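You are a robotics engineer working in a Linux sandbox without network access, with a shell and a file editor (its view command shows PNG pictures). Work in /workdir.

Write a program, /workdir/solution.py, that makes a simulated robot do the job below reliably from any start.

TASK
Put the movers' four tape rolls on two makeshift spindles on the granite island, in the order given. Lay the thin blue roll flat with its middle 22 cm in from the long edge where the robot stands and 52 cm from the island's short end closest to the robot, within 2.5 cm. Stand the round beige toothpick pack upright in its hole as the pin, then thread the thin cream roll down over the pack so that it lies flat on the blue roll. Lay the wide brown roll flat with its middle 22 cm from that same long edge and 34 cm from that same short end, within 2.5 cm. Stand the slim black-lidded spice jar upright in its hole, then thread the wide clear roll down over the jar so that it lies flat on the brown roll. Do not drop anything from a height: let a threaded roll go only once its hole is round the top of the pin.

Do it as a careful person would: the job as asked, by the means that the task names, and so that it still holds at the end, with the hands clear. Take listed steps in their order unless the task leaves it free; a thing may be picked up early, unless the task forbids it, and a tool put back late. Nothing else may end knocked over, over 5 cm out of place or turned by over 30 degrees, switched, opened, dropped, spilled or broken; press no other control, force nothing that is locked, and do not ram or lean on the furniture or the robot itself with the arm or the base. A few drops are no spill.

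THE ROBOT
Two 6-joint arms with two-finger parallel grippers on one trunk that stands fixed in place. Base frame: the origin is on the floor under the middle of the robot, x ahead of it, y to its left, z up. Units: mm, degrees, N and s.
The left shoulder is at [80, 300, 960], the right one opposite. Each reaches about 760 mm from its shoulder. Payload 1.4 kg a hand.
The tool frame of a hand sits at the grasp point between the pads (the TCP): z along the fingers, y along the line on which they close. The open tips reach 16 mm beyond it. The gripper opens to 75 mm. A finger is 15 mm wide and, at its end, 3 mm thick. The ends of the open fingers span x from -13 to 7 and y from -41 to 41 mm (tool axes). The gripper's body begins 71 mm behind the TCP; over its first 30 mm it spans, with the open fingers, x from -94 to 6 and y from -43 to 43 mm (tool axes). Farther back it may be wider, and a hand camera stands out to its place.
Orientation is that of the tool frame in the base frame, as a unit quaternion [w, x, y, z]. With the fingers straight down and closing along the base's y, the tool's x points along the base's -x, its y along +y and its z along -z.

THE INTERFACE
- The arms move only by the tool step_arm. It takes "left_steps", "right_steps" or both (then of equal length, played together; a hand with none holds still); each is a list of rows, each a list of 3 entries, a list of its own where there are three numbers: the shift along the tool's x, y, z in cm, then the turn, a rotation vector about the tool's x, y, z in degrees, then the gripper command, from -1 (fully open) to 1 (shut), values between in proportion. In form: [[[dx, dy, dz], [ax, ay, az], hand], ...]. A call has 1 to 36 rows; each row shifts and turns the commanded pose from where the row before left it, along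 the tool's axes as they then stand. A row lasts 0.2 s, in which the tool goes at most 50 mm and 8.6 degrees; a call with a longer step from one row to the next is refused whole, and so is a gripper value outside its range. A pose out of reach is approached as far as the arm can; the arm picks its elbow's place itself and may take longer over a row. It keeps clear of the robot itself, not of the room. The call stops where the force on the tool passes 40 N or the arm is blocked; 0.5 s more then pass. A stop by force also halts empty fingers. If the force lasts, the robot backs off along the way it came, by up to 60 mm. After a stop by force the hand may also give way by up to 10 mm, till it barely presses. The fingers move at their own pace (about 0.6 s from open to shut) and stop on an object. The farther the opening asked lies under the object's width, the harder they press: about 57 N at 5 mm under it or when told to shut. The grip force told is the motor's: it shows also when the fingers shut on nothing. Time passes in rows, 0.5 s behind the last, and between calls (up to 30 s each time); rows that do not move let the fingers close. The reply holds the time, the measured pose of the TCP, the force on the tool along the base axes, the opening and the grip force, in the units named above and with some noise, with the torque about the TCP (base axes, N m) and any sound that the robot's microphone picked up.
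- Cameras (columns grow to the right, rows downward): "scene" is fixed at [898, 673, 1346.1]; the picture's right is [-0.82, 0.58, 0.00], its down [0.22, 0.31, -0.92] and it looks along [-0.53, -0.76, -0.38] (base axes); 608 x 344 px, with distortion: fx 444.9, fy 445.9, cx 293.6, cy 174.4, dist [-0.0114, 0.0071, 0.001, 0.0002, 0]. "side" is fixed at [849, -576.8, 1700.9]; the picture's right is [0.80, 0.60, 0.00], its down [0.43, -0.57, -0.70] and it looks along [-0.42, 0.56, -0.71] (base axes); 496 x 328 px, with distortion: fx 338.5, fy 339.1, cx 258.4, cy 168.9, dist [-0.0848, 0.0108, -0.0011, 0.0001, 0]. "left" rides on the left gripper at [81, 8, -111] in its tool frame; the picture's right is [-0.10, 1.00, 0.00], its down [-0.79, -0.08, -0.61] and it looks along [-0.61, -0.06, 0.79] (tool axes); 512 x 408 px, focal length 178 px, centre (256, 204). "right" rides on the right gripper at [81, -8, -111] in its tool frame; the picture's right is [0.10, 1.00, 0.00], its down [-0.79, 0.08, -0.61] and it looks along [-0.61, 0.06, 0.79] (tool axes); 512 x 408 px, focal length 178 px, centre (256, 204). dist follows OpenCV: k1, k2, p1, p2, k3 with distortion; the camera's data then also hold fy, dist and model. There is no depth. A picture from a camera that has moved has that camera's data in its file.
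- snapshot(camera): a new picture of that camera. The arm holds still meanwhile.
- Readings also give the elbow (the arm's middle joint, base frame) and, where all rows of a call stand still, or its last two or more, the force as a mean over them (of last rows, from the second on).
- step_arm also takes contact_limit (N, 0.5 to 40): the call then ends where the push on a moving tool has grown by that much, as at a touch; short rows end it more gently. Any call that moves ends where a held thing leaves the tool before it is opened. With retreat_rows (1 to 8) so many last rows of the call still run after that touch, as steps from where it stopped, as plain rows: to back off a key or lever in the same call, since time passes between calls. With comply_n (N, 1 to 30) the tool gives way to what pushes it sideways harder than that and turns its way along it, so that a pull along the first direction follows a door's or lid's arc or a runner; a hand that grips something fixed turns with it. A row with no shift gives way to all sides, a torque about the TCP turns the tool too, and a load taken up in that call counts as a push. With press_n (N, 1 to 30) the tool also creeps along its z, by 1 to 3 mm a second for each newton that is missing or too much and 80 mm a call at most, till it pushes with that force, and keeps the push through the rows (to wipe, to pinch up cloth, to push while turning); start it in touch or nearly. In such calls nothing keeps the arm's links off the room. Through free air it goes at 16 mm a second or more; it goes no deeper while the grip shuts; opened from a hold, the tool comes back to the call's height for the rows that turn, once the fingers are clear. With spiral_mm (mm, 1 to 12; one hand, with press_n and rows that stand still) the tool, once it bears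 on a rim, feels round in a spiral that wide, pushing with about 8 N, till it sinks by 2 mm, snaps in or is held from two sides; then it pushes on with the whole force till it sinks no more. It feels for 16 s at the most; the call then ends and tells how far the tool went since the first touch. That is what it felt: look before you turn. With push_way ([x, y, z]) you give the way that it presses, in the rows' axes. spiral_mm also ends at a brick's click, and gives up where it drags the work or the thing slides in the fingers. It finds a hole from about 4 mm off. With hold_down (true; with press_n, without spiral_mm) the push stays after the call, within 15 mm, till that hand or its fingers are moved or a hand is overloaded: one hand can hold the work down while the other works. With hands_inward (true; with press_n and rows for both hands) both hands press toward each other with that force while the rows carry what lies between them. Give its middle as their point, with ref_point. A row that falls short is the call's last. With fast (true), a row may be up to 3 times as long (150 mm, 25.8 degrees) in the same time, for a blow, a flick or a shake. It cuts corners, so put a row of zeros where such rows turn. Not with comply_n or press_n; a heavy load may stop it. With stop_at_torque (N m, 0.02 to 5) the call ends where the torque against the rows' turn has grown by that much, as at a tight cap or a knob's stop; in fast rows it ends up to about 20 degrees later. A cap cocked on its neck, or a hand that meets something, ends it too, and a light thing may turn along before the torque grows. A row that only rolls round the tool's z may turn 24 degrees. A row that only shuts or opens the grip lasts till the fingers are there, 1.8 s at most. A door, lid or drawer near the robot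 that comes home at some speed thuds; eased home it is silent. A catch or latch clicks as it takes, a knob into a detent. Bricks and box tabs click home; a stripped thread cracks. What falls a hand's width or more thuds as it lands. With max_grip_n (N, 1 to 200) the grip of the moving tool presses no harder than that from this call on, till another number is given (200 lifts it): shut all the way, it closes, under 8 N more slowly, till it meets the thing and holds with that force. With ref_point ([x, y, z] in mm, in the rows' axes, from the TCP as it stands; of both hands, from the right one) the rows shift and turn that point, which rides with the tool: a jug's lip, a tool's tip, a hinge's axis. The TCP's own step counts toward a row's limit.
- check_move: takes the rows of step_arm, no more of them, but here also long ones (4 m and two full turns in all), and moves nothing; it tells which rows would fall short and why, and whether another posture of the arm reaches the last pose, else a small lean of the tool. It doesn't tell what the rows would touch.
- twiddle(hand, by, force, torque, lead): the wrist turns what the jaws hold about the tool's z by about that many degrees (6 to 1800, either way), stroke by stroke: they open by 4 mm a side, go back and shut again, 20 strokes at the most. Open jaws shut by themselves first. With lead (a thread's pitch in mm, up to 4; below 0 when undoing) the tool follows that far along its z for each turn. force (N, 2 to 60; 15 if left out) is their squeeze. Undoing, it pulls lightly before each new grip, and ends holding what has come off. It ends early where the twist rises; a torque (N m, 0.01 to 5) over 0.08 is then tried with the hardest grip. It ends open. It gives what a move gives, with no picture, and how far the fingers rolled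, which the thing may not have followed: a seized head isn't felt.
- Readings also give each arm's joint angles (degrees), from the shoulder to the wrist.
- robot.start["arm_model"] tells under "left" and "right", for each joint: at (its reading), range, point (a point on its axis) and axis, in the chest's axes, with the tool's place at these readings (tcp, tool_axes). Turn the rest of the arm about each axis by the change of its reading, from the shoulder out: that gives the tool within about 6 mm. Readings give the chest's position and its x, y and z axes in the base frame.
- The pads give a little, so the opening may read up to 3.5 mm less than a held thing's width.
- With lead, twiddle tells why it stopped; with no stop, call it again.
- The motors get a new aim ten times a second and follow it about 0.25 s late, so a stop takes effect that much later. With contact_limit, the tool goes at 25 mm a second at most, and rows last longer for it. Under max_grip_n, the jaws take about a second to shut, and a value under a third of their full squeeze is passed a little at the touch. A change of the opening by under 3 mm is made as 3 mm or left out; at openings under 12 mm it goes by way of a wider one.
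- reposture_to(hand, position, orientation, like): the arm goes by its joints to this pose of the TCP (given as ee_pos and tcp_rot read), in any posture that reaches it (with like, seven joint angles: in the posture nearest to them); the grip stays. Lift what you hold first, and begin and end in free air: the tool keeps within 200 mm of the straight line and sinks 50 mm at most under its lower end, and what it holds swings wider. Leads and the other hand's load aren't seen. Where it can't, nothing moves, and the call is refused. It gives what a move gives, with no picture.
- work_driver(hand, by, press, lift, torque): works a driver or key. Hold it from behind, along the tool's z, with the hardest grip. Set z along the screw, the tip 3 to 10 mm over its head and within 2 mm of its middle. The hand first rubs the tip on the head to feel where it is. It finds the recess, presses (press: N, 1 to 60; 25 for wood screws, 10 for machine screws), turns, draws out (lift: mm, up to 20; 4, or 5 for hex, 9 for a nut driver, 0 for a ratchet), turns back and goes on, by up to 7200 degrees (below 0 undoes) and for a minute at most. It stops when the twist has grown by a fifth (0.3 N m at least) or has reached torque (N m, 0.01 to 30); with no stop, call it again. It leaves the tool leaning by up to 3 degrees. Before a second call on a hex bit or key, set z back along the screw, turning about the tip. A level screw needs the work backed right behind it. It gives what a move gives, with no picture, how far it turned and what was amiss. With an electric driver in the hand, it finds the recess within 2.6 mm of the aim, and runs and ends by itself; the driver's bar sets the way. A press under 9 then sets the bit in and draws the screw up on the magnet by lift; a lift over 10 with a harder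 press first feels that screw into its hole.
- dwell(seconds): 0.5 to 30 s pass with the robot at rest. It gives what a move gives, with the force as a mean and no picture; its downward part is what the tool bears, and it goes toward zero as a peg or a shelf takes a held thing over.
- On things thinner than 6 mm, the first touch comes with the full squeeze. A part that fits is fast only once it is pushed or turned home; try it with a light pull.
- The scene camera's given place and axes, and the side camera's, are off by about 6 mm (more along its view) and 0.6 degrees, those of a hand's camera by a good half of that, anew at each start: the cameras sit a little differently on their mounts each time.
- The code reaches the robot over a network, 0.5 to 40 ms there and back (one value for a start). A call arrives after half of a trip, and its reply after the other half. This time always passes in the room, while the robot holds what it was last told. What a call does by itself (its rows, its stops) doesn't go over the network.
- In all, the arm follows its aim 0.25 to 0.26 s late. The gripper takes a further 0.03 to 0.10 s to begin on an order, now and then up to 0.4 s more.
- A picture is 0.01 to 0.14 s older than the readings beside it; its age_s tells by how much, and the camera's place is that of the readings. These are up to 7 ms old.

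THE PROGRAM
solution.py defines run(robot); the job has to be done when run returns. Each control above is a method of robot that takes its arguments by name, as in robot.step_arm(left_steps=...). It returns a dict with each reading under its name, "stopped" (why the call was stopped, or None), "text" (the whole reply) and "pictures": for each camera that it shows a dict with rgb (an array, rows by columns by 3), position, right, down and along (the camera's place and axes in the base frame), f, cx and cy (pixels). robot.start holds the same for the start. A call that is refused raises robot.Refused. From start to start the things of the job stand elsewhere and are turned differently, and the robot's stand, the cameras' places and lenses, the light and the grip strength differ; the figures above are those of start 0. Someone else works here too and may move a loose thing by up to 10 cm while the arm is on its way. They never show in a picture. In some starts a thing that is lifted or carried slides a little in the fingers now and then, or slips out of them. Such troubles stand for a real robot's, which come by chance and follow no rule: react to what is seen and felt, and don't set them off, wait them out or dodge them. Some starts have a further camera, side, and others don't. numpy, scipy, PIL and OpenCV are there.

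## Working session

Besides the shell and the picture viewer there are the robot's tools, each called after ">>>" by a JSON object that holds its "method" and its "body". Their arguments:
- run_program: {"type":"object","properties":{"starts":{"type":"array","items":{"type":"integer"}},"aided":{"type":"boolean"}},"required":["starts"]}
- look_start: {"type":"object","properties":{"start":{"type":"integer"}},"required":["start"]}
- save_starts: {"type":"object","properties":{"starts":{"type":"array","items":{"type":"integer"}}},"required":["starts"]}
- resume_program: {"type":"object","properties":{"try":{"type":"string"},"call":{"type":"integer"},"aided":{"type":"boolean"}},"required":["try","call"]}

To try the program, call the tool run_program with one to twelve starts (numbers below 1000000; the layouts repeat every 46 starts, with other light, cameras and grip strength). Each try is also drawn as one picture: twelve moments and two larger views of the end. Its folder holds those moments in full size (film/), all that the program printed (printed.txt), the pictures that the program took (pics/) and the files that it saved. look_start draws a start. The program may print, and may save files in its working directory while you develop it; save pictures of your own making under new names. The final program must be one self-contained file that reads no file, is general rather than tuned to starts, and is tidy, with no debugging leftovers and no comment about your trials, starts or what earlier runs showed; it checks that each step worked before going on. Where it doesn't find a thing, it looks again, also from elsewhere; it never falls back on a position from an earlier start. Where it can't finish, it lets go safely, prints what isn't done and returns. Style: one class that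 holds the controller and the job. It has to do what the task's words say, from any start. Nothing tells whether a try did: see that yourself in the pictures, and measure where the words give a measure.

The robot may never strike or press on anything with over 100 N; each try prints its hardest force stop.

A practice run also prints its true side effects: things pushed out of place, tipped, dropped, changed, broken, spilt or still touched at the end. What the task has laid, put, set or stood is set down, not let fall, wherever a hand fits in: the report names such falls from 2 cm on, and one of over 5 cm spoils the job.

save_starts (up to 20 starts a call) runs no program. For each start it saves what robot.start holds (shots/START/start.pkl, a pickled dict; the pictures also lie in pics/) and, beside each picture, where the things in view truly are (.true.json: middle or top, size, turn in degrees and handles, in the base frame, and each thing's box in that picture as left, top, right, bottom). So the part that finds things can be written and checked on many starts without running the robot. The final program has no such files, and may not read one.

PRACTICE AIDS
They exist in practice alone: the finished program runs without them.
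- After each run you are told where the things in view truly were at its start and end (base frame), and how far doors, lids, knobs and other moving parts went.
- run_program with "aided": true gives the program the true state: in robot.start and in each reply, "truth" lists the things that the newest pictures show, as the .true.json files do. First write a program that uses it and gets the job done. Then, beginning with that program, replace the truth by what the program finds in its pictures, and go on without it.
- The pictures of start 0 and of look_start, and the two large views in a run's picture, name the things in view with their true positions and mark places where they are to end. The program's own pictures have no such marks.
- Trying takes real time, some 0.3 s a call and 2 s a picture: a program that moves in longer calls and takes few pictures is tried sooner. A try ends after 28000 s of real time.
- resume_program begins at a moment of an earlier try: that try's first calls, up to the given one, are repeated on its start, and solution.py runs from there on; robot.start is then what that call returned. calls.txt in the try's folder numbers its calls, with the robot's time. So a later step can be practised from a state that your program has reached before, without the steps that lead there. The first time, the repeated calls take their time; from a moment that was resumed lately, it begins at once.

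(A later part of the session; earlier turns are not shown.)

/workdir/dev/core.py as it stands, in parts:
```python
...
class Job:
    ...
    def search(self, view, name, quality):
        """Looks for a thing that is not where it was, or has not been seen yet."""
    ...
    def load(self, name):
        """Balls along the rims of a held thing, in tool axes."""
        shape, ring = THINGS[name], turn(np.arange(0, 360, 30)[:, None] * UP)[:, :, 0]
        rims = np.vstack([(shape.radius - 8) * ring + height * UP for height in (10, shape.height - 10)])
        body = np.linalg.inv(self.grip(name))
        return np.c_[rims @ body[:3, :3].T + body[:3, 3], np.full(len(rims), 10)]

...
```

```bash
cd /workdir; cat src/see.py; cat dev/harness.py
```

```text
    # ---- Pictures

    def develop(self, camera, picture):
        """Turns a picture into maps of how much each pixel looks like each paint."""
        rgb, centre = np.asarray(picture["rgb"]), np.array([picture["cx"], picture["cy"]], float)
        focal = picture["f"]
        if picture.get("dist") is not None:
            lens = lambda fy: np.array([[focal, 0, centre[0]], [0, fy, centre[1]], [0, 0, 1]])
            maps = cv2.initUndistortRectifyMap(lens(picture["fy"]), np.array(picture["dist"], float), None,
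                                               lens(focal), rgb.shape[1::-1], cv2.CV_32FC1)
            rgb = cv2.remap(rgb, *maps, cv2.INTER_CUBIC)
        view = Record(camera=camera, focal=focal, centre=centre, told=self.camera_frame(picture), missed=set(),
                      usable=np.pad(np.ones(np.array(rgb.shape[:2]) - 4, bool), 2))
        red, green, blue = np.log(rgb.astype(np.float32) + 12).transpose(2, 0, 1)
        warmth = green - blue
        colour = np.dstack([(red + 2 * green + blue) / 4, warmth, red - green - 0.55 * warmth])
        fingers = np.zeros(rgb.shape[:2], np.uint8)
        if camera in HANDS:
            view.tool = view.told @ np.linalg.inv(self.arms[camera].mount)
            self.drift(camera, view.tool)
            for outline in self.fingers(camera):
                pixels = project(view, outline - self.arms[camera].mount_error).round().astype(np.int32)
                cv2.fillConvexPoly(fingers, cv2.convexHull(pixels), 1)
            fingers[int(pixels[6, 1]):] = 1
            fingers = cv2.dilate(fingers, np.ones((5, 5), np.uint8))
        place = self.placed(view, self.state)
        top = np.dstack(np.broadcast_arrays(*np.ogrid[390:900:8, -550:170:8], TOP)).reshape(-1, 3)
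        top = (top - place[:3, 3]) @ place[:3, :3]
        bare = (view.usable & (fingers == 0))[cells(view, top)]
        bare[bare] = self.scenery(self.poses(view), top[bare])[1] == NOTHING
        stone = blur(colour, 0.8)[cells(view, top[bare])]
        if camera in self.granite:
            stone = stone[abs(stone[:, 1] - self.granite[camera][1] + 0.03) < 0.13]
        if len(stone) > 150:
            warmest = np.argsort(stone[:, 1])[int(0.6 * len(stone)):int(0.95 * len(stone))]
            self.granite[camera] = np.median(stone[warmest], 0) - UNGLARED
        view.colour = colour - self.granite.get(camera, np.median(colour, (0, 1)))
        smooth = blur(view.colour, 0.7)
        grey = (smooth[..., 0] < -0.3) & (abs(smooth[..., 1] + 0.2) < 0.16) & (abs(smooth[..., 2]) < 0.08)
        view.usable &= cv2.dilate(fingers & grey, np.ones((5, 5), np.uint8)) == 0
        view.paints = self.paint_maps([*smooth.transpose(2, 0, 1), self.stripes(view, place[2, :3])])
        return view

    @staticmethod
    def camera_frame(picture):
        axes = np.array([picture["right"], picture["down"], picture["along"]]).T
        return frame(picture["position"], Rotation.from_matrix(axes).as_matrix())

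    @staticmethod
    def stripes(view, up):
        """Log ratio of the contrast across the upright direction to that along it."""
        rows, columns = np.indices(view.usable.shape)
        angle = np.arctan2(up[1] - (rows - view.centre[1]) / view.focal * up[2],
                           up[0] - (columns - view.centre[0]) / view.focal * up[2]).astype(np.float32)
        dx, dy = (cv2.Scharr(view.colour[..., 0].copy(), -1, *order) / 32 for order in ((1, 0), (0, 1)))
        across, along = dx * np.sin(angle) - dy * np.cos(angle), dx * np.cos(angle) + dy * np.sin(angle)
        return np.log((blur(abs(across), 1.8) + 0.002) / (blur(abs(along), 1.8) + 0.002))

    @staticmethod
    def paint_maps(features):
        density = np.array([(1 + sum(((x - m) / s) ** 2 for x, m, s in zip(features, mean, spread)) / 12) ** -8
                            / (34 * float(np.prod(spread))) for mean, spread in PAINTS.values()])
        stone = density[0] + 0.25 * density[1] + 0.1 * density[2]
        warm = np.exp(-((features[1] - 0.03) / 0.13) ** 4 - (features[2] / 0.07) ** 4)
        return np.concatenate([density / (density + stone + 0.5), [warm, 0 * warm]])

    def fingers(self, hand):
        """Both fingers' outlines in the frame of the hand's camera, as it is told."""
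        mount = self.arms[hand].mount
        outline = FINGER + [0, self.now[hand + "_grip_width"] / 2, 0]
        return [(outline * [1, side, 1] - mount[:3, 3]) @ mount[:3, :3] for side in (1, -1)]

    def calibrate(self, view):
        """Finds from the fingers' outline how the camera really sits on its hand."""
        steps = np.linspace(0.1, 0.9, 6)[:, None, None]
        points, outward = [], []
        for side, outline in zip((1, -1), self.fingers(view.camera)):
            runs = np.diff(outline[:6], axis=0)
            points.append(outline[:5] + steps * runs)
            outward.append(unit(side * np.cross(runs, points[-1])[..., :2]))
        points, outward = np.reshape(points, (-1, 3)), np.reshape(outward, (-1, 2))
        light = np.minimum(view.colour[..., 0], -0.3)

        def contrast(_, errors, gap):
            pixels = project(view, points - errors[:, None])
            return 2 * (sample(light, pixels + gap * outward) - sample(light, pixels - gap * outward)).mean(1)

        rough = climb(lambda *args: contrast(*args, 3), np.zeros(3), 9 * np.eye(3), 3, self.rng)
        self.arms[view.camera].mount_error = climb(lambda *args: contrast(*args, 1), rough, 4 * np.eye(3), 5, self.rng)

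    # ---- Fitting one thing in one picture; poses are in the camera's frame

    @staticmethod
    def scenery(poses, rays):
        """Depth and paint of the first thing on each ray."""
        depth, paint = np.full(len(rays), np.inf), np.full(len(rays), NOTHING)
        for name, pose in poses.items():
            own_depth, own_paint = cast(name, pose, rays)
            paint, depth = np.where(own_depth < depth, own_paint, paint), np.minimum(own_depth, depth)
        return depth, paint

    def patch(self, name, pose, others):
        """Points on the thing and beside it, with the paint that they should and should not show."""
        if name in EDGES:
            points, normals = self.outline(name, pose, others)[:2]
            sides = np.array([-0.025, -0.008, 0.008, 0.025])
            on = np.repeat(sides < 0, len(points)) / 120
            return Record(points=np.vstack([points + side * points[:, 2:] * normals for side in sides]),
                          paint=np.full(len(on), STONE), on=on, off=on[::-1])
        shape, axis = THINGS[name], unit(pose[3:])
        middle = pose[:3] + axis * shape.height / 2
        across = unit(np.cross(axis, middle))
        upward = unit(np.cross(middle, across))
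        tall = shape.height / 2 * abs(axis @ upward) + shape.radius * abs(axis @ unit(middle))
        count = np.arange(520)
        spots = (2 * np.c_[count / len(count), count * 0.618034 % 1] - 1) * [shape.radius + 10, tall + 10] * 1.15
        rays = middle + spots @ [across, upward]
        depth, paint = cast(name, pose, rays)
        on, cover = np.isfinite(depth), self.scenery(others, rays)[0]
        if not on.any():
            return Record(points=rays, paint=paint, on=0.0 * count, off=0.0 * count)
        weight = on / np.sqrt(np.bincount(paint)[paint]) * TELLING[paint]
        gaps, nearest = KDTree(spots[on]).query(spots[~on])
        paint[~on] = paint[on][nearest]
        off = np.zeros(len(rays))
        off[~on] = np.exp(-gaps / 12) * TELLING[paint[~on]]
        return Record(points=rays * np.where(on, depth, 1)[:, None], paint=paint,
                      on=weight / weight.sum() * (depth < cover), off=off / (off.sum() + 1e-9) * np.isinf(cover))

    @staticmethod
    def rate(view, patch, pose, tries):
        """How well the picture shows the patch when its thing is moved from the pose to each try (up to 1)."""
        arms, leans = patch.points - pose[:3], (tries[:, 3:] - pose[3:])[..., None]
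        turns = np.eye(3) + leans * pose[3:] - pose[3:, None] * leans.transpose(0, 2, 1)
        rows, columns = cells(view, (turns @ arms.T + tries[:, :3, None]).astype(np.float32).transpose(0, 2, 1))
        usable = view.usable[rows, columns]
        match = view.paints[patch.paint, rows, columns] * usable
        on, off = (match @ weight / (0.7 * (usable @ weight) + 0.3) for weight in (patch.on, patch.off))
        return on - off

    def outline(self, name, pose, others):
        """The thing's visible edges: points, normals, the paints behind and ahead, the length each stands for."""
        foot, axis = pose[:3], unit(pose[3:])
        if name in EDGES:
            points = foot + np.linspace(-0.92, 0.92, 60)[:, None] * np.linalg.norm(EDGES[name][0]) * axis
            points = points[self.scenery(others, points)[1] == NOTHING]
            return (points, unit(np.cross(axis, points)), *(np.full(len(points), x) for x in (STONE, NOTHING, 6)))
        across = unit(np.cross(axis, foot))
        toward = np.cross(axis, across)
        angles = (np.arange(40)[:, None] + 0.5) * np.pi / 20
        ring, tubes = np.cos(angles) * toward + np.sin(angles) * across, THINGS[name].tubes
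        parts = [(foot + radius * ring + height * axis, np.cross(axis, ring), radius * np.pi / 20) for radius, height
                 in sorted({(radius, height) for tube in tubes for radius in tube[:2] if radius for height in tube[2:4]})]
        for (radius, _, bottom, top, *_), side in itertools.product(tubes, (1, -1)):
            near = min(radius / max(-foot @ toward, 1e-6), 1)
            rim = foot + radius * (near * toward + side * np.sqrt(1 - near ** 2) * across)
            heights = np.arange(bottom + 2, top, 4)[:, None]
            parts.append((rim + heights * axis, np.tile(axis, (len(heights), 1)), 4))
        points, runs = (np.vstack([part[i] for part in parts]) for i in (0, 1))
        normals = np.cross(runs, unit(points))
        lengths = np.concatenate([np.full(len(part[0]), part[2]) for part in parts]) * np.linalg.norm(normals, axis=1)
        normals = unit(normals)
        depth, paint = self.scenery({**others, name: pose}, np.vstack([points - 0.3 * normals, points + 0.3 * normals]))
        behind, ahead = paint.reshape(2, -1)
        seen = (behind != ahead) & ((1 - depth.reshape(2, -1).min(0)) * np.linalg.norm(points, axis=1) < 7)
        return points[seen], normals[seen], behind[seen], ahead[seen], lengths[seen]

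    @staticmethod
    def trace(view, points, normals, behind, ahead, reach):
        """For each edge point: how many pixels along its normal the picture has that edge, and how clearly."""
        way, steps = unit(normals[:, :2]), np.arange(-reach - 2, reach + 2.1, 0.5)
        lines = project(view, points)[:, None] + steps[:, None] * way[:, None]
        colour = sum(sample(view.colour, lines + shift * way[:, None, ::-1] * [1, -1]) for shift in (-1.3, 0, 1.3)) / 3
        slope = np.linalg.norm((colour[:, 6:-2] - colour[:, 2:-6]) * [1, 2, 3], axis=2)
        columns, rows = np.clip(lines + 0.5, 0, np.array(view.usable.shape[::-1]) - 1).astype(int).transpose(2, 0, 1)
        change = view.paints[ahead[:, None], rows, columns] - view.paints[behind[:, None], rows, columns]
        steps = steps[4:-4]
        strength = slope / (slope + 0.15) * np.clip(0.15 + change[:, 8:] - change[:, :-8], 0.02, 1)
        each, best = np.arange(len(points)), (strength * np.exp(-0.5 * (steps / reach) ** 2)).argmax(1)
        nearby = np.clip(best[:, None] + np.arange(-3, 4), 0, len(steps) - 1)
        peak = slope[each[:, None], nearby] ** 4 + 1e-12
        offset = (peak * steps[nearby]).sum(1) / peak.sum(1)
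        return offset, np.minimum(3 * strength[each, best], 1), view.usable[rows, columns][:, 3:-3].all(1)

    def snap(self, view, name, start, spread, others):
        """Draws a pose onto the picture's edges; gives it with its covariance and the share of edges that fit."""
        pose, prior, known, fitting = start, np.linalg.inv(2 * spread), 0, 0
        for reach in (4, 3, 2, 2):
            points, normals, behind, ahead, lengths = self.outline(name, pose, others)
            if len(points) < 6:
                break
            offset, clarity, usable = self.trace(view, points, normals, behind, ahead, reach)
            scale = view.focal / np.maximum(points[:, 2], 5)
            shift = normals * (scale / np.maximum(np.linalg.norm(normals[:, :2], axis=1), 0.1))[:, None]
            arms = points - pose[:3]
            rows = np.c_[shift, shift * (arms @ pose[3:])[:, None] - (shift @ pose[3:])[:, None] * arms]
            share = np.minimum(lengths * scale / 6, 1) * usable
            step = np.zeros(6)
            for _ in range(4):
                agreement = clarity / (1 + ((offset - rows @ step) / (0.3 * reach + 0.3)) ** 2) ** 2
                known = rows.T @ (rows * (share * (agreement + 0.03))[:, None])
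                step = np.linalg.solve(known + prior, rows.T @ (share * agreement * offset) + prior @ (start - pose))
            pose, fitting = pose + step, share @ agreement / (share.sum() + 1)
            pose[3:] = unit(pose[3:])
        return pose, np.linalg.inv(known + prior / 100), fitting

    def fit(self, view, name, start, spread, others):
        """The thing's pose near `start`, first by its colours and then by its edges."""
        score = lambda pose, tries: self.rate(view, self.patch(name, pose, others), pose, tries)
        pose = climb(score, start, spread, 4, self.rng)
        pose, noise, fitting = self.snap(view, name, pose, spread, others)
        colours = score(pose, pose[None])[0]
        return Record(pose=pose, noise=noise, colours=colours, edges=fitting, quality=(colours + fitting) / 2)

    def scan(self, view, name, spots, others):
        """The best looking places for the upright thing among spots on the top."""
        eye = np.linalg.inv(self.placed(view, self.state))
        poses = np.c_[spots @ eye[:3, :3].T + eye[:3, 3], np.tile(eye[:3, 2], (len(spots), 1))]
        poses, spots = (array[view.usable[cells(view, poses[:, :3])] & (poses[:, 2] > 60)] for array in (poses, spots))
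        blocks, scores = spots[:, :2] // 80 @ [1, 100], np.zeros(len(spots))
        for block in np.unique(blocks):
            inside = poses[blocks == block]
            scores[blocks == block] = self.rate(view, self.patch(name, inside.mean(0), others), inside.mean(0), inside)
        found = []
        while len(found) < 3 and scores.size and scores.max() > 0.12:
            found.append(spots[scores.argmax()])
            scores[np.linalg.norm(spots - found[-1], axis=1) < 50] = 0
        return found


class Dev(Job):
    def __init__(s, robot):
        s.log, s.txt, s.tag = [], '', ''
        super().__init__(robot)
    def note(s, v, n, si, good):
        s.txt += f" {n}:" + (f"{si.colours:.2f}/{si.edges:.2f}/{getattr(si,'surprise',-1):.0f}{'' if good else '!'}" if si else '-')
    def picture(s, camera):
        p = super().picture(camera); s.last = dict(p); s.truth = s.robot.truth
        return p
    def study(s, view, wanted=(), edges=False):
        import copy, sys
        before = copy.deepcopy({k: v for k, v in vars(s).items() if k not in ('robot', 'log', 'last', 'now', 'truth')})
        s.txt = ''; seen = super().study(view, wanted, edges)
        where = '<'.join(f.name + ':' + str(f.lineno) for f in __import__('traceback').extract_stack()[::-1][1:4] if f.name not in ('look', 'sight', 'work', 'run'))
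        err = ''
        if getattr(s, 'truth', None):
            kinds = {'masking tape roll': ['cream', 'blue'], 'packing tape roll': ['brown', 'clear'], 'toothpick pack': ['pack'], 'paprika jar': ['jar']}
            for t in s.truth:
                ks = [k for k in kinds.get(t['name'], []) if k in s.found]
                if ks:
                    d = {k: s.pose(k)[:3] + unit(s.pose(k)[3:]) * THINGS[k].height / 2 - t['centre'] for k in ks}; k = min(d, key=lambda k: np.linalg.norm(d[k]))
                    if k in s.held or k in wanted or np.linalg.norm(d[k]) > 10 or t['tilt'] > 3: err += f" {k}{d[k]}t{t['tilt']}"
        print(f"  #{len(s.log)} look {view.camera} {where} H{s.state[s.part[view.camera]]}{err} |{s.txt.replace(':-','-')}")
        if hasattr(s, 'last'):
            pic = dict(s.last); pic['rgb'] = cv2.imencode('.png', np.asarray(pic['rgb']))[1]
        else: pic = None
        s.log.append(dict(before=before, now={k: v for k, v in s.now.items() if k != 'pictures'}, pic=pic, cam=view.camera, wanted=list(wanted), edges=edges, where=where, truth=getattr(s, 'truth', None), after=s.state.copy()))
        return seen
    def move(s, hand, *a, **k):
        try: super().move(hand, *a, **k)
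        finally: print(s.calls, s.now['clock'], hand, 'aim', s.arms[hand].aim[:3, 3], 'at', s.reading(hand)[:3, 3], s.now[hand + '_joint angles'], s.now[hand + '_ft_force'], s.now[hand + '_grip_width'], file=MOVES)
    def pick(s, p):
        print(f"PICK {p.name} {p.hand} cost {p.cost:.0f} tilt {np.degrees(np.arccos(-p.stance[2,2])):.0f} off {p.stance[:3,3]} at {s.pose(p.name)[:3]} to {p.target} aside {p.step is ASIDE} t={s.now['clock']} call {s.calls}")
        return super().pick(p)
    def close_in(s, p):
        r = super().close_in(p); print('  CLOSE past', round(r, 1), 'plan', p.stance[2, 3].round(1), np.degrees(np.arccos(-p.stance[2,2])).round(), 'true', (s.tool(p.hand)[2, 3] - TOP).round(1), np.degrees(np.arccos(-s.tool(p.hand)[2,2])).round(1)); return r
    def steer(s, hand, goal, point=np.zeros(3), stride=14):
        c = s.calls; super().steer(hand, goal, point, stride); q = np.r_[point, 1]
        print(f"  steer {s.calls-c} miss{((s.tool(hand)-goal)@q)[:3]} ang {np.linalg.norm(twist(goal[:3,:3].T@s.tool(hand)[:3,:3])):.1f} lag{(s.arms[hand].aim-s.reading(hand))[:3,3]} F{s.now[hand+'_ft_force']} w{s.now[hand+'_grip_width']}")
    def set_jaws(s, hand, width, **k):
        super().set_jaws(hand, width, **k); print('  jaws', round(width), s.now[hand + '_grip_width'], s.now[hand + '_finger_force'])
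    def release(s, name, step):
        print('  RELEASE', name, s.pose(name)[:3] - s.goal(name), 'tilt', round(np.degrees(np.arccos(unit(s.pose(name)[3:])[2])), 1))
        super().release(name, step); print('  LIES', name, s.pose(name)[:3] - s.goal(name), s.done(name))
    @property
    def calls(s): return s.robot.calls


class Counter:
    def __init__(s, robot): s.r, s.calls, s.start, s.Refused = robot, 0, robot.start, robot.Refused
    def step_arm(s, **k):
        s.calls += 1; r = s.r.step_arm(**k)
        if r["stopped"] or any("sound" in x or "heard" in x or "out of reach" in x for x in r): print("  REPLY", s.calls, {a: b for a, b in r.items() if a not in ("text", "pictures", "truth") and not a.startswith(("left_", "right_", "chest")) and "allow" not in a})
        return r
    def snapshot(s, **k): s.calls += 1; r = s.r.snapshot(**k); s.truth = r.get('truth'); return r


def run(robot):
    import sys, pickle, io
    np.set_printoptions(precision=1, suppress=True, linewidth=200)
    global MOVES; MOVES = open('moves.txt', 'w', buffering=1)
    out = sys.stdout; sys.stdout = open('notes.txt', 'w', buffering=1)
    j = Dev(Counter(robot))
    try: j.run()
    finally:
        print('END', {n: (j.pose(n)[:3]).round().tolist() for n in THINGS}, j.island(j.state)[:2, 3], 'calls', j.calls)
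        verdict = ''
        T = robot.snapshot(camera='scene').get('truth') or []
        C = [t['top'] for t in T + (robot.start.get('truth') or []) if 'near corner' in t['name']]
        if C:
            for k, g in (('masking', (60, -90)), ('toothpick', (60, -90)), ('packing', (60, 90)), ('paprika', (60, 90))):
                for t in sorted((t for t in T if k in t['name']), key=lambda t: t['centre'][2]):
                    d = np.subtract(t['centre'], [C[0][0] + g[0], C[0][1] + g[1], TOP]); verdict += f" {k[:4]}({d[0]:.0f},{d[1]:.0f},{d[2]:.0f})" + (f"t{t['tilt']}" if t['tilt'] > 2 else '')
        print('VERDICT' + verdict)
        sys.stdout = out; pickle.dump(j.log, open('log.pkl', 'wb'))
        print(''.join((l[:24] + '\n' if 'PICK' in l else l) for l in open('notes.txt') if l.startswith(('Setback', 'Stopped', 'Not done', 'Both', '  REPLY', 'VERDICT')) or 'aside True' in l)[-900:])
```

```bash
cd /workdir; ls runs | tail -20; d=$(ls -d runs/023*53*); ls $d; grep -n "REPLY" -B8 -A12 $d/notes.txt | cut -c1-260 | head -80
```

```text
015_start60
015_start62
015_start7
015_start79
016_start15
017_start15
018_start15
018_start17
018_start23
018_start7
019_start7
020_start7
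021_start7
022_start7
023_start15
023_start23
023_start53
023_start61
023_start63
023_start7
calls.txt
film
film.png
log.pkl
moves.txt
notes.txt
pics
printed.txt
solution.py
79-  steer 4 miss[ 0.9 -1.1 -0.1] ang 0.8 lag[ 7.5  0.7 12.8] F[-5.0, 2.2, -3.4] w20.1
80-  #33 look left carry:1059 H[-8.  -6.5 10.1 -0.6 -3.5  1.7] brown[ 0.5 -3.3 -2.7]t1 | brown:0.52/0.36/2 cream:0.69/0.74/2 clear:0.64/0.64/0 blue:0.61/0.53/1 pack:0.39/0.58/1 jar:0.41/0.72/0
81-  #34 look left <genexpr>:1079<<genexpr>:1080 H[-8.2 -5.7  9.5 -0.8 -3.4  1.7] brown[ 0.8 -3.3 -2.8]t1 | brown:0.56/0.36/1 cream:0.80/0.69/0 blue:0.64/0.50/0 jar:0.60/0.68/1 pack:0.36/0.50/1 clear-
82-  steer 4 miss[ 0.9 -0.8  0.4] ang 0.5 lag[ 7.6 -1.6 20.5] F[-1.7, 1.8, -3.9] w20.1
83-  #35 look left put:1085<carry:1060 H[-8.7 -6.8  9.5 -0.9 -3.2  1.8] brown[ 0.7 -4.6 -2.5]t4 | brown:0.52/0.41/2 cream:0.71/0.73/2 blue:0.66/0.57/0 jar:0.59/0.66/0 pack:0.33/0.58/1 clear-
84-  steer 3 miss[ 0.  -0.4  1.9] ang 0.8 lag[ 7.9 -2.1 18.3] F[3.7, -1.8, -0.8] w20.1
85-  #36 look left put:1092<carry:1060 H[-8.5 -7.1  9.8 -1.  -3.3  1.7] brown[ 1.4 -5.4 -2.8]t5 | brown:0.46/0.50/1 cream:0.65/0.75/1 blue:0.65/0.60/1 jar:0.58/0.66/0 pack:0.36/0.68/1 clear-
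86-  RELEASE brown [ 0.7 -0.8  2.2] tilt 1.0
87:  REPLY 201 {'stopped': None, 'clock': 200.8, 'left hand out of reach, approached as far as the arm can': "row 1 (row 1: the arm can't take that pose from this posture; short by 0.0 mm and 4.0 degrees)"}
88-Setback: left hand out of reach, approached as far as the arm can
89-  steer 6 miss[-1.   0.6  1.2] ang 0.4 lag[ -9.1   3.2 -14.2] F[5.7, -2.3, 1.7] w34.1
90-  #37 look scene survey:974 H[ 8.2 10.3  3.4  0.2  0.  -0.2] brown[ 1.2 -2.9  0.9]t0 | clear:0.87/0.62/1 brown:0.82/0.54/1 cream:0.68/0.66/2 blue:0.59/0.73/0 jar:0.50/0.68/1 pack:0.27/0.69/1 long edge:0.77/0.87/0 short end:0.71/0.92/0
91-PICK clear left cost 223 tilt 41 off [ -9.6 -43.5  44. ] at [618.9 310.6 914.2] to [462.7 -78.1 914. ] aside True t=210.8 call 209
92:  REPLY 210 {'stopped': None, 'clock': 213.9, 'left hand out of reach, approached as far as the arm can': 'row 1 (row 1: joint 4 at its end (1 is at the shoulder); short by 24.0 mm and 0.0 degrees)'}
93-Setback: left hand out of reach, approached as far as the arm can
94-  steer 1 miss[0.  0.  0.1] ang 0.0 lag[ 0.   0.  -0.1] F[-2.5, -1.2, -2.7] w46.2
95-PICK clear left cost 225 tilt 50 off [ -2.  -44.5  42.6] at [618.9 310.6 914.2] to [462.3  41.9 914. ] aside True t=214.8 call 211
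96:  REPLY 212 {'stopped': None, 'clock': 217.3, 'left hand out of reach, approached as far as the arm can': 'row 1 (row 1: joint 4 at its end (1 is at the shoulder); short by 11.0 mm and 0.0 degrees)'}
97-Setback: left hand out of reach, approached as far as the arm can
98-  steer 1 miss[0. 0. 0.] ang 0.0 lag[0. 0. 0.] F[-1.8, -1.4, -3.3] w46.2
99-PICK clear left cost 224 tilt 41 off [ -9.6 -43.5  44. ] at [618.9 310.6 914.2] to [531.7 222.1 914. ] aside True t=218.3 call 213
100:  REPLY 214 {'stopped': None, 'clock': 220.7, 'left hand out of reach, approached as far as the arm can': 'row 1 (row 1: joint 4 at its end (1 is at the shoulder); short by 10.0 mm and 0.0 degrees)'}
101-Setback: left hand out of reach, approached as far as the arm can
102-  steer 1 miss[-0.1  0.4 -0.1] ang 0.0 lag[ 0.1 -0.4  0.1] F[-1.6, -0.2, -1.3] w46.2
103-PICK clear left cost 223 tilt 41 off [ -9.6 -43.5  44. ] at [618.9 310.6 914.2] to [462.5 -18.1 914. ] aside True t=221.6 call 215
104:  REPLY 216 {'stopped': None, 'clock': 224.5, 'left hand out of reach, approached as far as the arm can': 'row 1 (row 1: joint 4 at its end (1 is at the shoulder); short by 12.0 mm and 0.0 degrees)'}
105-Setback: left hand out of reach, approached as far as the arm can
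106-Stopped: left hand out of reach, approached as far as the arm can
107:  REPLY 217 {'stopped': None, 'clock': 225.3, 'left hand out of reach, approached as far as the arm can': 'row 1 (row 1: joint 4 at its end (1 is at the shoulder); short by 12.0 mm and 0.0 degrees)'}
108-Stopped: left hand out of reach, approached as far as the arm can
109-Not done: stand the spice jar in the brown roll; thread the clear roll over the jar
110-END {'blue': [602.0, -99.0, 914.0], 'brown': [600.0, 81.0, 915.0], 'clear': [619.0, 311.0, 914.0], 'jar': [827.0, 263.0, 914.0], 'cream': [601.0, -96.0, 938.0], 'pack': [603.0, -100.0, 914.0]} [381.1 421.7] calls 217
111-VERDICT mask(2,-3,12) mask(2,-2,36) toot(4,-5,33) pack(-1,-6,24) pack(20,224,24) papr(229,177,50)
```

```bash
cd /workdir; d=runs/023_start53; awk '$1>=192' $d/moves.txt | cut -c1-220; sed -n '196,206p' $d/calls.txt | cut -c1-420; d=runs/023_start7; grep -n "REPLY" $d/notes.txt | cut -c1-260 | head -5
```

```text
192 193.8 left aim [594.6  48.8 989.5] at [586.5  51.1 967.7] [25.1, 37.4, 0.0, 68.4, 26.0, 90.7, 5.1] [-2.5, 0.7, -3.0] 20.1
193 194.7 left aim [595.   48.7 991.9] at [587.4  50.3 971.4] [25.1, 37.4, 0.0, 67.7, 26.3, 90.7, 5.1] [-1.7, 1.8, -3.9] 20.1
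194 195.4 left aim [595.   48.7 991.9] at [587.4  50.3 971.5] [25.1, 37.4, 0.0, 67.7, 26.3, 90.7, 5.1] [-2.3, 1.3, -3.5] 20.1
196 196.6 left aim [594.2  48.7 984.2] at [587.2  51.1 963.6] [25.3, 37.3, 0.0, 69.9, 24.2, 91.4, 4.7] [6.2, -2.3, -0.7] 20.1
197 197.6 left aim [594.3  48.9 977.3] at [586.7  51.3 957.1] [25.3, 37.2, 0.0, 71.4, 22.7, 91.4, 4.7] [5.2, -1.9, -0.3] 20.1
198 198.5 left aim [594.9  49.6 970.5] at [587.   51.7 952.2] [25.3, 37.2, 0.0, 72.7, 21.3, 91.4, 4.6] [3.7, -1.8, -0.8] 20.1
199 199.2 left aim [594.9  49.6 970.5] at [586.9  51.7 952.2] [25.3, 37.2, 0.0, 72.7, 21.3, 91.4, 4.6] [4.6, -1.6, -0.1] 20.1
201 200.8 left aim [585.7  52.6 950.3] at [585.7  52.6 950.3] [25.2, 37.3, 0.0, 72.7, 21.6, 91.3, 4.6] [1.6, -0.6, 0.6] 34.1
202 202.0 left aim [585.7  52.6 967. ] at [593.9  49.3 989.4] [25.2, 38.6, 0.0, 62.1, 30.1, 91.3, 4.6] [-6.3, 3.1, -1.5] 34.1
203 202.9 left aim [577.5  55.9 967.9] at [587.9  51.7 979.4] [25.2, 37.9, 0.0, 64.9, 29.3, 91.3, 4.6] [5.0, -2.4, 0.0] 34.1
204 204.0 left aim [575.3  56.8 987.6] at [584.3  53.5 994.2] [25.2, 37.2, 0.0, 62.4, 32.7, 91.3, 4.6] [-2.4, 0.5, -2.9] 34.1
205 205.0 left aim [576.7  55.9 991.8] at [ 586.3   52.3 1005.5] [25.2, 37.3, 0.0, 60.2, 34.1, 91.3, 4.6] [-2.1, 1.3, -2.8] 34.1
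206 205.9 left aim [576.1  56.2 990. ] at [ 586.2   52.4 1005.5] [25.2, 37.3, 0.0, 60.2, 34.0, 91.3, 4.6] [3.0, -0.5, -0.3] 34.1
207 206.9 left aim [575.6  56.4 987.3] at [ 584.7   53.2 1001.5] [25.2, 37.1, 0.0, 61.2, 33.6, 91.3, 4.6] [5.7, -2.3, 1.7] 34.1
208 210.8 left aim [ 338.5  407.1 1082.2] at [ 345.7  404.4 1099. ] [-23.1, 4.7, 0.0, 71.5, 86.1, 76.1, -34.0] [-2.5, -2.4, -4.4] 34.1
210 213.9 left aim [ 347.5  403.7 1104.3] at [ 347.5  403.7 1104.3] [-22.9, 5.6, 0.0, 69.1, 87.5, 76.0, -33.9] [-2.2, -1.9, -3.5] 46.2
211 214.8 left aim [ 347.5  403.7 1104.3] at [ 347.5  403.7 1104.4] [-22.9, 5.6, 0.0, 69.1, 87.5, 76.0, -33.9] [-2.5, -1.2, -2.7] 46.2
212 217.3 left aim [ 347.6  403.7 1104.5] at [ 347.6  403.7 1104.5] [-22.9, 5.6, 0.0, 69.1, 87.5, 76.0, -33.9] [-2.8, -1.0, -2.7] 46.2
213 218.3 left aim [ 347.6  403.7 1104.5] at [ 347.6  403.7 1104.5] [-22.9, 5.6, 0.0, 69.1, 87.5, 76.0, -33.9] [-1.8, -1.4, -3.3] 46.2
214 220.7 left aim [ 347.7  403.4 1106. ] at [ 347.7  403.4 1106. ] [-22.9, 5.6, 0.0, 68.7, 87.7, 75.9, -33.9] [0.2, 0.9, 0.6] 46.2
215 221.6 left aim [ 347.7  403.4 1106. ] at [ 347.6  403.8 1105.9] [-22.9, 5.7, 0.0, 68.6, 87.7, 75.9, -33.9] [-1.6, -0.2, -1.3] 46.2
216 224.5 left aim [ 347.7  403.8 1106. ] at [ 347.7  403.8 1106. ] [-22.9, 5.7, 0.0, 68.6, 87.7, 75.9, -33.9] [-0.6, 0.0, -1.2] 46.2
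217 225.3 left aim [ 348.2  403.9 1106.1] at [ 348.2  403.9 1106.1] [-22.9, 5.6, 0.0, 68.7, 87.5, 75.9, -33.9] [3.1, 2.4, 4.0] 46.2
196 196.6 s step_arm
197 197.6 s step_arm
198 198.5 s step_arm
199 199.2 s step_arm
200 199.2 s snapshot
201 200.8 s step_arm
202 202.0 s step_arm
203 202.9 s step_arm
204 204.0 s step_arm
205 205.0 s step_arm
206 205.9 s step_arm
81:  REPLY 197 {'stopped': None, 'clock': 192.4, 'left hand out of reach, approached as far as the arm can': "row 1 (row 1: the arm can't take that pose from this posture; short by 0.0 mm and 4.0 degrees)"}
84:  REPLY 199 {'stopped': None, 'clock': 194.5, 'left hand out of reach, approached as far as the arm can': "row 2 (row 2: the arm can't take that pose from this posture; short by 19.0 mm and 1.0 degrees)"}
```

```bash
cd /workdir; grep -l "out of reach" runs/*/notes.txt | wc -l; grep -h "out of reach" runs/*/notes.txt | grep REPLY | sed 's/.*arm can.: //' | sed 's/row [0-9]*/row/g' | sort | uniq -c | sort -rn | head -30; grep -c "0.0 mm" runs/*/notes.txt | grep -v ":0"
```

```text
14
     15 'row (row: joint 4 at its end (1 is at the shoulder); short by 27.0 mm and 4.0 degrees)'}
     15 'row (row: joint 4 at its end (1 is at the shoulder); short by 27.0 mm and 3.0 degrees)'}
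     14 'row (row: joint 4 at its end (1 is at the shoulder); short by 5.0 mm and 0.0 degrees)'}
     14 'row (row: joint 4 at its end (1 is at the shoulder); short by 26.0 mm and 3.0 degrees)'}
      8 'row (row: joint 4 at its end (1 is at the shoulder); short by 8.0 mm and 0.0 degrees)'}
      8 'row (row: joint 4 at its end (1 is at the shoulder); short by 25.0 mm and 3.0 degrees)'}
      7 'row (row: joint 4 at its end (1 is at the shoulder); short by 28.0 mm and 4.0 degrees)'}
      7 'row (row: joint 4 at its end (1 is at the shoulder); short by 26.0 mm and 4.0 degrees)'}
      7 'row (row: joint 4 at its end (1 is at the shoulder); short by 25.0 mm and 4.0 degrees)'}
      6 'row (row: joint 4 at its end (1 is at the shoulder); short by 20.0 mm and 3.0 degrees)'}
      5 'row (row: joint 4 at its end (1 is at the shoulder); short by 9.0 mm and 0.0 degrees)'}
      5 'row (row: joint 4 at its end (1 is at the shoulder); short by 7.0 mm and 0.0 degrees)'}
      5 'row (row: joint 4 at its end (1 is at the shoulder); short by 24.0 mm and 3.0 degrees)'}
      4 'row (row: joint 4 at its end (1 is at the shoulder); short by 6.0 mm and 0.0 degrees)'}
      4 'row (row: joint 4 at its end (1 is at the shoulder); short by 4.0 mm and 0.0 degrees)'}
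      4 'row (row: joint 4 at its end (1 is at the shoulder); short by 19.0 mm and 3.0 degrees)'}
      4 'row (row: joint 4 at its end (1 is at the shoulder); short by 10.0 mm and 0.0 degrees)'}
      3 'row (row: joint 4 at its end (1 is at the shoulder); short by 30.0 mm and 4.0 degrees)'}
      3 'row (row: joint 4 at its end (1 is at the shoulder); short by 3.0 mm and 0.0 degrees)'}
      3 'row (row: joint 4 at its end (1 is at the shoulder); short by 28.0 mm and 3.0 degrees)'}
      3 'row (row: joint 4 at its end (1 is at the shoulder); short by 25.0 mm and 6.0 degrees)'}
      3 'row (row: joint 4 at its end (1 is at the shoulder); short by 23.0 mm and 4.0 degrees)'}
      3 'row (row: joint 4 at its end (1 is at the shoulder); short by 21.0 mm and 3.0 degrees)'}
      3 'row (row: joint 4 at its end (1 is at the shoulder); short by 11.0 mm and 0.0 degrees)'}
      2 'row (row: joint 4 at its end (1 is at the shoulder); short by 28.0 mm and 5.0 degrees)'}
      2 'row (row: joint 4 at its end (1 is at the shoulder); short by 27.0 mm and 6.0 degrees)'}
      2 'row (row: joint 4 at its end (1 is at the shoulder); short by 25.0 mm and 5.0 degrees)'}
      2 'row (row: joint 4 at its end (1 is at the shoulder); short by 22.0 mm and 3.0 degrees)'}
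      2 'row (row: joint 4 at its end (1 is at the shoulder); short by 12.0 mm and 0.0 degrees)'}
      2 "row (row: the arm can't take that pose from this posture; short by 0.0 mm and 4.0 degrees)"}
runs/018_start15/notes.txt:3
runs/018_start23/notes.txt:9
runs/023_start53/notes.txt:2
runs/023_start7/notes.txt:1
```

```bash
cd /workdir; sed -n '70,100p' runs/023_start7/notes.txt | cut -c1-230; awk '$1>=192' runs/023_start7/moves.txt | cut -c1-220 | head -30
```

```text
  #30 look left close_in:1012 H[-3.5 -2.3  9.8 -0.5 -2.9  1.5] brown[ 2.9  0.6 -0.2]t0 | brown:0.33/0.55/1 clear:0.45/0.72/0 cream:0.29/0.68/0 blue:0.59/0.59/0 jar:0.50/0.67/0 pack:0.34/0.66/1
  CLOSE past 10.3 plan 43.6 44.0 true 41.4 43.7
  jaws 0 19.8 51.5
  steer 3 miss[ 0.5 -0.8 -1.5] ang 0.4 lag[ 7.3 -0.1 12.8] F[-4.7, 2.8, -4.2] w19.8
  #31 look left carry:1059 H[-3.  -2.2  9.3 -0.5 -3.   1.5] brown[ 3.8 -0.1  0. ]t1 | brown:0.44/0.59/0 clear:0.63/0.65/0 cream:0.66/0.77/0 blue:0.65/0.56/0 pack:0.34/0.54/1 jar:0.44/0.77/0
  #32 look left <genexpr>:1079<<genexpr>:1080 H[-3.7 -2.1  8.3 -0.6 -2.9  1.6] brown[3.5 0.7 0.3]t2 | brown:0.54/0.54/0 cream:0.78/0.73/0 blue:0.66/0.55/0 jar:0.62/0.68/0 pack:0.38/0.62/1 clear-
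  steer 8 miss[ 0.5 -0.4 -3.4] ang 0.8 lag[ 5.8 -0.1 24.1] F[-1.4, 0.7, -4.0] w19.8
  #33 look left put:1085<carry:1060 H[-3.8 -3.3  7.9 -0.5 -2.8  1.9] brown[4.  1.2 0.3]t1 | brown:0.55/0.51/0 cream:0.70/0.74/1 blue:0.65/0.58/1 jar:0.61/0.64/1 pack:0.36/0.57/1 clear-
  steer 2 miss[-1.2  0.8  0.8] ang 1.0 lag[ 6.6 -0.9 20.1] F[7.2, -4.1, 0.5] w19.8
  #34 look left put:1092<carry:1060 H[-3.7 -4.   8.  -0.6 -2.8  1.9] brown[ 3.6  1.  -0. ]t1 | brown:0.54/0.52/0 cream:0.65/0.76/0 blue:0.66/0.57/0 jar:0.61/0.58/0 pack:0.40/0.71/0 clear-
  RELEASE brown [-0.8  0.3  1. ] tilt 1.0
  REPLY 197 {'stopped': None, 'clock': 192.4, 'left hand out of reach, approached as far as the arm can': "row 1 (row 1: the arm can't take that pose from this posture; short by 0.0 mm and 4.0 degrees)"}
Setback: left hand out of reach, approached as far as the arm can
  steer 1 miss[ 8.9 -2.2 -1.3] ang 1.8 lag[ -8.9   2.2 -32. ] F[4.1, -0.4, 2.8] w33.8
  REPLY 199 {'stopped': None, 'clock': 194.5, 'left hand out of reach, approached as far as the arm can': "row 2 (row 2: the arm can't take that pose from this posture; short by 19.0 mm and 1.0 degrees)"}
Setback: left hand out of reach, approached as far as the arm can
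  steer 4 miss[-31.2  14.9  -1.9] ang 0.4 lag[-4.4  0.3  9.4] F[0.3, -0.6, -2.1] w33.8
  #35 look scene survey:974 H[ 3.  -0.5 -1.5  0.2 -0.4  0.1] brown[ 2.3  1.1 -0.9]t0 | brown:0.84/0.62/1 cream:0.74/0.68/1 clear:0.85/0.72/0 blue:0.51/0.70/0 jar:0.42/0.61/0 pack:0.52/0.59/2 long edge:0.79/0.65/0 short end:0.78/0.
PICK clear left cost 218 tilt 41 off [ -1.6 -44.6  44. ] at [623.4 314.6 914.1] to [466.4 -13.5 914. ] aside True t=202.7 call 205
  #36 look left pick:1029 H[-3.1 -0.2  9.7 -0.7 -3.1  1.7] clear[3.1 0.4 0.1]t0 | clear:0.85/0.68/2 brown:0.79/0.73/1 jar:0.49/0.70/0 blue- cream- pack-
  steer 6 miss[-0.3 -0.2 -0.2] ang 0.7 lag[-1.9 -0.7  3.7] F[-4.3, 0.3, -3.2] w45.8
  #37 look left pick:1035 H[-3.1 -0.3  9.2 -0.7 -3.1  1.6] clear[3.2 0.5 0. ]t0 | clear:0.75/0.63/0 brown:0.66/0.76/0 jar:0.50/0.72/0 cream- pack- blue-
  steer 4 miss[ 0.6 -0.2  1.3] ang 0.2 lag[-2.2 -0.7  0.6] F[4.6, -0.2, 1.5] w45.8
  #38 look left close_in:1012 H[-3.1  0.3  9.1 -0.6 -3.   1.4] clear[3.2 0.4 0.1]t0 | clear:0.68/0.49/1 brown:0.52/0.69/1 jar:0.36/0.68/0 cream- pack- blue-
  CLOSE past 11.1 plan 44.0 41.0 true 45.3 40.9
  jaws 0 20.2 51.9
  steer 2 miss[ 0.5 -1.  -1.4] ang 0.4 lag[ 3.7 -0.1  8.5] F[-6.6, 0.7, -3.5] w20.2
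  #39 look left carry:1059 H[-3.8  0.2  8.7 -0.6 -3.   1.4] clear[2.1 1.2 0.4]t0 | clear:0.72/0.57/1 brown:0.64/0.78/0 jar:0.38/0.76/0 cream- pack- blue-
  #40 look left <genexpr>:1079<<genexpr>:1080 H[-1.9 -4.6  6.5 -0.4 -3.   1.8] clear[ 5.1  1.6 -0.7]t3 | clear:0.74/0.64/0 brown:0.60/0.62/2 pack:0.13/0.52/-1! cream- blue- jar-
  steer 7 miss[-1.2  1.6 -0.1] ang 1.1 lag[ 6.6 -4.  15.9] F[-0.5, -1.3, -1.9] w20.2
  #41 look left put:1085<carry:1060 H[-2.8 -5.3  6.1 -0.6 -3.   1.9] clear[ 4.8  2.1 -0.4]t1 | clear:0.74/0.59/0 brown:0.63/0.59/1 pack:0.12/0.46/-1! cream- blue- jar-
193 188.5 left aim [595.6  50.7 979.7] at [589.9  50.8 960.1] [25.3, 47.1, 0.0, 49.4, 43.2, 91.7, 4.7] [6.0, -4.6, -1.2] 19.8
194 189.6 left aim [595.1  51.3 968.4] at [588.5  52.2 948.3] [25.2, 46.4, 0.0, 53.2, 40.4, 91.7, 4.6] [7.2, -4.1, 0.5] 19.8
195 190.4 left aim [595.1  51.3 968.4] at [588.5  52.3 948.3] [25.2, 46.4, 0.0, 53.2, 40.4, 91.7, 4.6] [8.1, -4.2, 0.3] 19.8
197 192.4 left aim [587.7  51.2 947.4] at [587.7  51.2 947.4] [25.3, 46.5, 0.0, 53.1, 40.5, 91.6, 4.6] [0.0, 0.5, -0.2] 33.8
198 193.5 left aim [587.7  51.2 964.1] at [596.6  49.  996.1] [25.2, 51.8, 0.0, 33.0, 53.7, 91.6, 4.6] [4.1, -0.4, 2.8] 33.8
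199 194.5 left aim [ 593.6   51.3 1008.3] at [ 593.6   51.3 1008.3] [25.1, 58.7, 0.0, 16.1, 64.8, 91.6, 4.6] [2.8, -1.9, -0.2] 33.8
200 195.8 left aim [ 575.5   59.8 1027.1] at [ 577.    59.2 1026.9] [25.1, 46.8, 0.0, 34.6, 57.6, 91.5, 4.5] [-8.0, 4.1, -5.6] 33.8
201 197.1 left aim [ 563.1   65.4 1046. ] at [ 567.4   64.1 1038.2] [25.0, 45.0, 0.0, 34.7, 59.9, 91.5, 4.5] [2.3, -0.8, -0.2] 33.8
202 198.0 left aim [ 559.4   66.6 1051.4] at [ 563.3   66.3 1043.1] [25.0, 44.5, 0.0, 34.3, 61.0, 91.5, 4.5] [0.8, -0.8, -1.6] 33.8
203 198.9 left aim [ 558.    66.5 1053.5] at [ 562.4   66.2 1044.1] [25.0, 44.5, 0.0, 33.9, 61.5, 91.5, 4.5] [0.3, -0.6, -2.1] 33.8
204 202.7 left aim [ 333.7  404.  1084. ] at [ 336.2  405.4 1079.3] [-24.2, 1.1, 0.0, 80.2, 81.5, 75.5, -34.9] [-0.4, -0.7, -2.5] 33.8
206 208.1 left aim [ 575.4  272.9 1037.1] at [ 574.6  274.8 1039.1] [2.9, 31.3, 0.0, 56.5, 53.6, 91.5, 5.1] [-1.4, 0.6, 0.0] 45.8
207 208.8 left aim [ 575.4  272.9 1037.1] at [ 574.6  274.8 1039. ] [2.9, 31.3, 0.0, 56.5, 53.6, 91.5, 5.1] [-3.4, 1.8, -0.4] 45.8
209 210.6 left aim [624.7 270.2 995.4] at [ 622.3  272.1 1000. ] [2.9, 44.7, 0.0, 43.4, 53.7, 91.4, 5.1] [-7.8, 0.4, -2.8] 45.8
210 211.6 left aim [625.9 269.2 987. ] at [626.1 271.1 996. ] [3.0, 44.3, 0.0, 45.4, 51.1, 91.5, 5.1] [0.4, 1.0, 1.5] 45.8
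211 212.7 left aim [624.6 268.3 975.7] at [625.6 270.3 978.2] [3.1, 43.9, 0.0, 49.9, 47.8, 91.5, 5.1] [2.0, 0.0, 2.3] 45.8
212 213.6 left aim [623.7 268.2 977.5] at [625.5 270.  978.1] [3.1, 43.9, 0.0, 49.9, 47.8, 91.5, 5.1] [-0.7, 1.2, 1.4] 45.8
213 214.5 left aim [622.9 268.4 980.3] at [625.5 269.4 978.6] [3.1, 43.9, 0.0, 49.8, 47.9, 91.5, 5.1] [1.9, 0.3, 0.5] 45.8
214 215.4 left aim [622.2 269.2 984. ] at [624.4 270.1 979.7] [3.1, 44.0, 0.0, 49.3, 48.6, 91.5, 5.1] [-3.3, 1.2, -2.7] 45.8
215 216.3 left aim [622.5 269.3 986.9] at [624.4 270.  983.2] [3.1, 44.1, 0.0, 48.4, 49.4, 91.5, 5.1] [-4.3, 0.3, -3.2] 45.8
216 217.0 left aim [622.5 269.3 986.9] at [624.4 270.  983.3] [3.1, 44.1, 0.0, 48.3, 49.4, 91.5, 5.1] [-3.3, -0.1, -1.9] 45.8
218 218.4 left aim [622.6 269.4 975.4] at [623.4 270.2 969.6] [3.1, 43.7, 0.0, 52.0, 46.7, 91.5, 5.1] [6.1, -0.5, 1.1] 45.8
219 219.5 left aim [623.8 269.3 965.5] at [624.9 270.4 962.3] [3.1, 43.6, 0.0, 53.8, 44.7, 91.9, 5.1] [-6.7, 0.9, -2.7] 45.8
220 220.6 left aim [623.6 269.2 954. ] at [625.3 270.1 953.4] [3.2, 43.4, 0.0, 56.3, 42.4, 91.9, 5.2] [5.0, 0.8, 1.5] 45.8
221 221.5 left aim [623.1 269.4 950.8] at [625.3 270.1 950.2] [3.2, 43.3, 0.0, 57.1, 41.6, 91.9, 5.2] [4.6, -0.2, 1.5] 45.8
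222 222.2 left aim [623.1 269.4 950.8] at [625.3 270.1 950.2] [3.2, 43.3, 0.0, 57.1, 41.6, 91.9, 5.2] [3.6, -0.6, 1.6] 45.8
224 223.9 left aim [623.1 269.4 950.8] at [625.3 270.3 950.3] [3.2, 43.3, 0.0, 57.2, 41.6, 91.9, 5.2] [5.4, -0.8, 1.8] 20.2
225 225.0 left aim [623.1 269.4 968.3] at [618.9 270.5 958.4] [3.1, 43.6, 0.0, 54.0, 46.1, 91.7, 5.2] [-5.4, -0.2, -4.1] 20.2
226 226.3 left aim [629.5 269.2 992.4] at [625.8 269.3 983.9] [3.2, 45.5, 0.0, 45.4, 51.4, 91.8, 5.6] [-6.6, 0.7, -3.5] 20.2
227 227.1 left aim [629.5 269.2 992.4] at [625.8 269.3 983.9] [3.2, 45.5, 0.0, 45.4, 51.4, 91.8, 5.6] [-6.8, 0.0, -5.0] 20.2
```

```bash
cd /workdir; cat > dev/j4.py <<'E'
import glob,re,sys,numpy as np
for f in sorted(glob.glob('runs/0[12]*/moves.txt')):
    rows=[]
    for l in open(f):
        m=re.search(r'at \[(.*?)\] \[(.*?)\]',l)
        if not m: continue
        j=[float(x) for x in m.group(2).split(',')]; p=[float(x) for x in m.group(1).split()]
        rows.append((int(l.split()[0]),*p,*j))
    if not rows: continue
    r=np.array(rows); far=r[(r[:,0]>8)&(np.hypot(r[:,1]-335,abs(r[:,2])-402)>30)]
    if not len(far): continue
    i=far[:,8].argmax(); k=far[:,8].argmin()
    print(f.split('/')[1],'J4max',far[i,[0,1,2,3,8]],'J4min',far[k,8],'J3min',far[:,7].min(),'J3max',far[:,7].max(),'J2min',far[:,5].min())
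E
python dev/j4.py; python - <<'E'
import pickle
s=pickle.load(open('/workdir/shots/0/start.pkl','rb')); print(s['arm_model']['left']['range'])
E
```

```text
011_start12 J4max [ 436.   602.8  -72.  1078.9   60.7] J4min -28.4 J3min 17.4 J3max 121.9 J2min -11.7
011_start15 J4max [ 121.   587.2 -250.9 1039.    64.5] J4min 15.7 J3min 19.7 J3max 112.8 J2min -8.1
011_start17 J4max [ 450.   608.2   78.1 1078.6   57.3] J4min -35.1 J3min 14.4 J3max 139.2 J2min -24.1
011_start21 J4max [ 187.   500.2  198.  1040.2   71.5] J4min 12.2 J3min 28.9 J3max 94.1 J2min 4.4
011_start23 J4max [  32.   550.4 -304.2  976.4   71.2] J4min -18.1 J3min 17.3 J3max 98.5 J2min 9.0
011_start3 J4max [  30.   545.4 -200.3  979.4   72.5] J4min -6.4 J3min 22.2 J3max 110.5 J2min -16.7
011_start33 J4max [ 358.   607.6  131.  1071.5   60.5] J4min -40.5 J3min 19.0 J3max 144.0 J2min -25.9
011_start7 J4max [172.  583.1  52.8 984.3  53.1] J4min -1.7 J3min 37.3 J3max 100.4 J2min 5.0
015_start15 J4max [ 290.   368.1  392.4 1076.9   81. ] J4min -16.4 J3min 19.1 J3max 116.8 J2min -8.1
015_start17 J4max [ 34.  582.9 -57.4 970.5  44.7] J4min 2.7 J3min 49.3 J3max 109.6 J2min -1.1
015_start23 J4max [ 169.   429.8  -20.4 1046.3   73.3] J4min -31.3 J3min 31.3 J3max 108.3 J2min 0.0
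015_start58 J4max [ 275.   554.1  -35.8 1080.9   58.4] J4min -19.0 J3min 18.3 J3max 119.3 J2min -11.9
015_start60 J4max [  53.   609.  -240.9  977.6   57.8] J4min -30.9 J3min 21.7 J3max 112.2 J2min -3.3
015_start62 J4max [  56.   554.2 -281.1  985.3   68.5] J4min -32.5 J3min 32.9 J3max 107.5 J2min -3.8
015_start7 J4max [236.  628.7 270.5 989.1  57.4] J4min -18.8 J3min 18.2 J3max 108.2 J2min -2.6
015_start79 J4max [165.  602.8 184.3 989.6  53.5] J4min -34.6 J3min 26.9 J3max 112.5 J2min 5.6
018_start15 J4max [ 130.   207.9 -492.8 1040.3   87.9] J4min 87.6 J3min 82.2 J3max 93.4 J2min 0.3
018_start17 J4max [ 36.  582.1 -53.5 971.5  46.1] J4min -4.2 J3min 14.9 J3max 109.2 J2min -1.7
018_start23 J4max [  30.   235.7 -465.5 1037.5   87.9] J4min 87.6 J3min 76.9 J3max 90.9 J2min -1.9
018_start7 J4max [ 514.   345.1 -583.1 1096.2   84.6] J4min -17.8 J3min 14.1 J3max 109.5 J2min -5.6
023_start15 J4max [ 110.   516.7 -405.6 1032.9   58.9] J4min -15.1 J3min 30.9 J3max 109.8 J2min -8.1
023_start23 J4max [ 196.   516.4 -216.3 1034.1   68.5] J4min -19.5 J3min 32.8 J3max 108.9 J2min -3.1
023_start53 J4max [  67.   610.2 -133.7  991.5   49.5] J4min -5.5 J3min 44.8 J3max 94.7 J2min 5.0
023_start61 J4max [ 103.   512.3 -406.6 1033.1   58.6] J4min -14.9 J3min 29.5 J3max 116.6 J2min -8.2
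023_start63 J4max [ 126.   583.2  -54.8 1023.8   50.2] J4min -37.6 J3min 33.5 J3max 109.9 J2min -2.4
023_start7 J4max [ 199.   593.6   51.3 1008.3   64.8] J4min -18.2 J3min 16.1 J3max 99.3 J2min 5.0
[[-148.0, 173.0], [-88.0, 118.0], [0.0, 0.0], [2.0, 175.0], [-88.0, 88.0], [2.0, 178.0], [-118.0, 118.0]]
```

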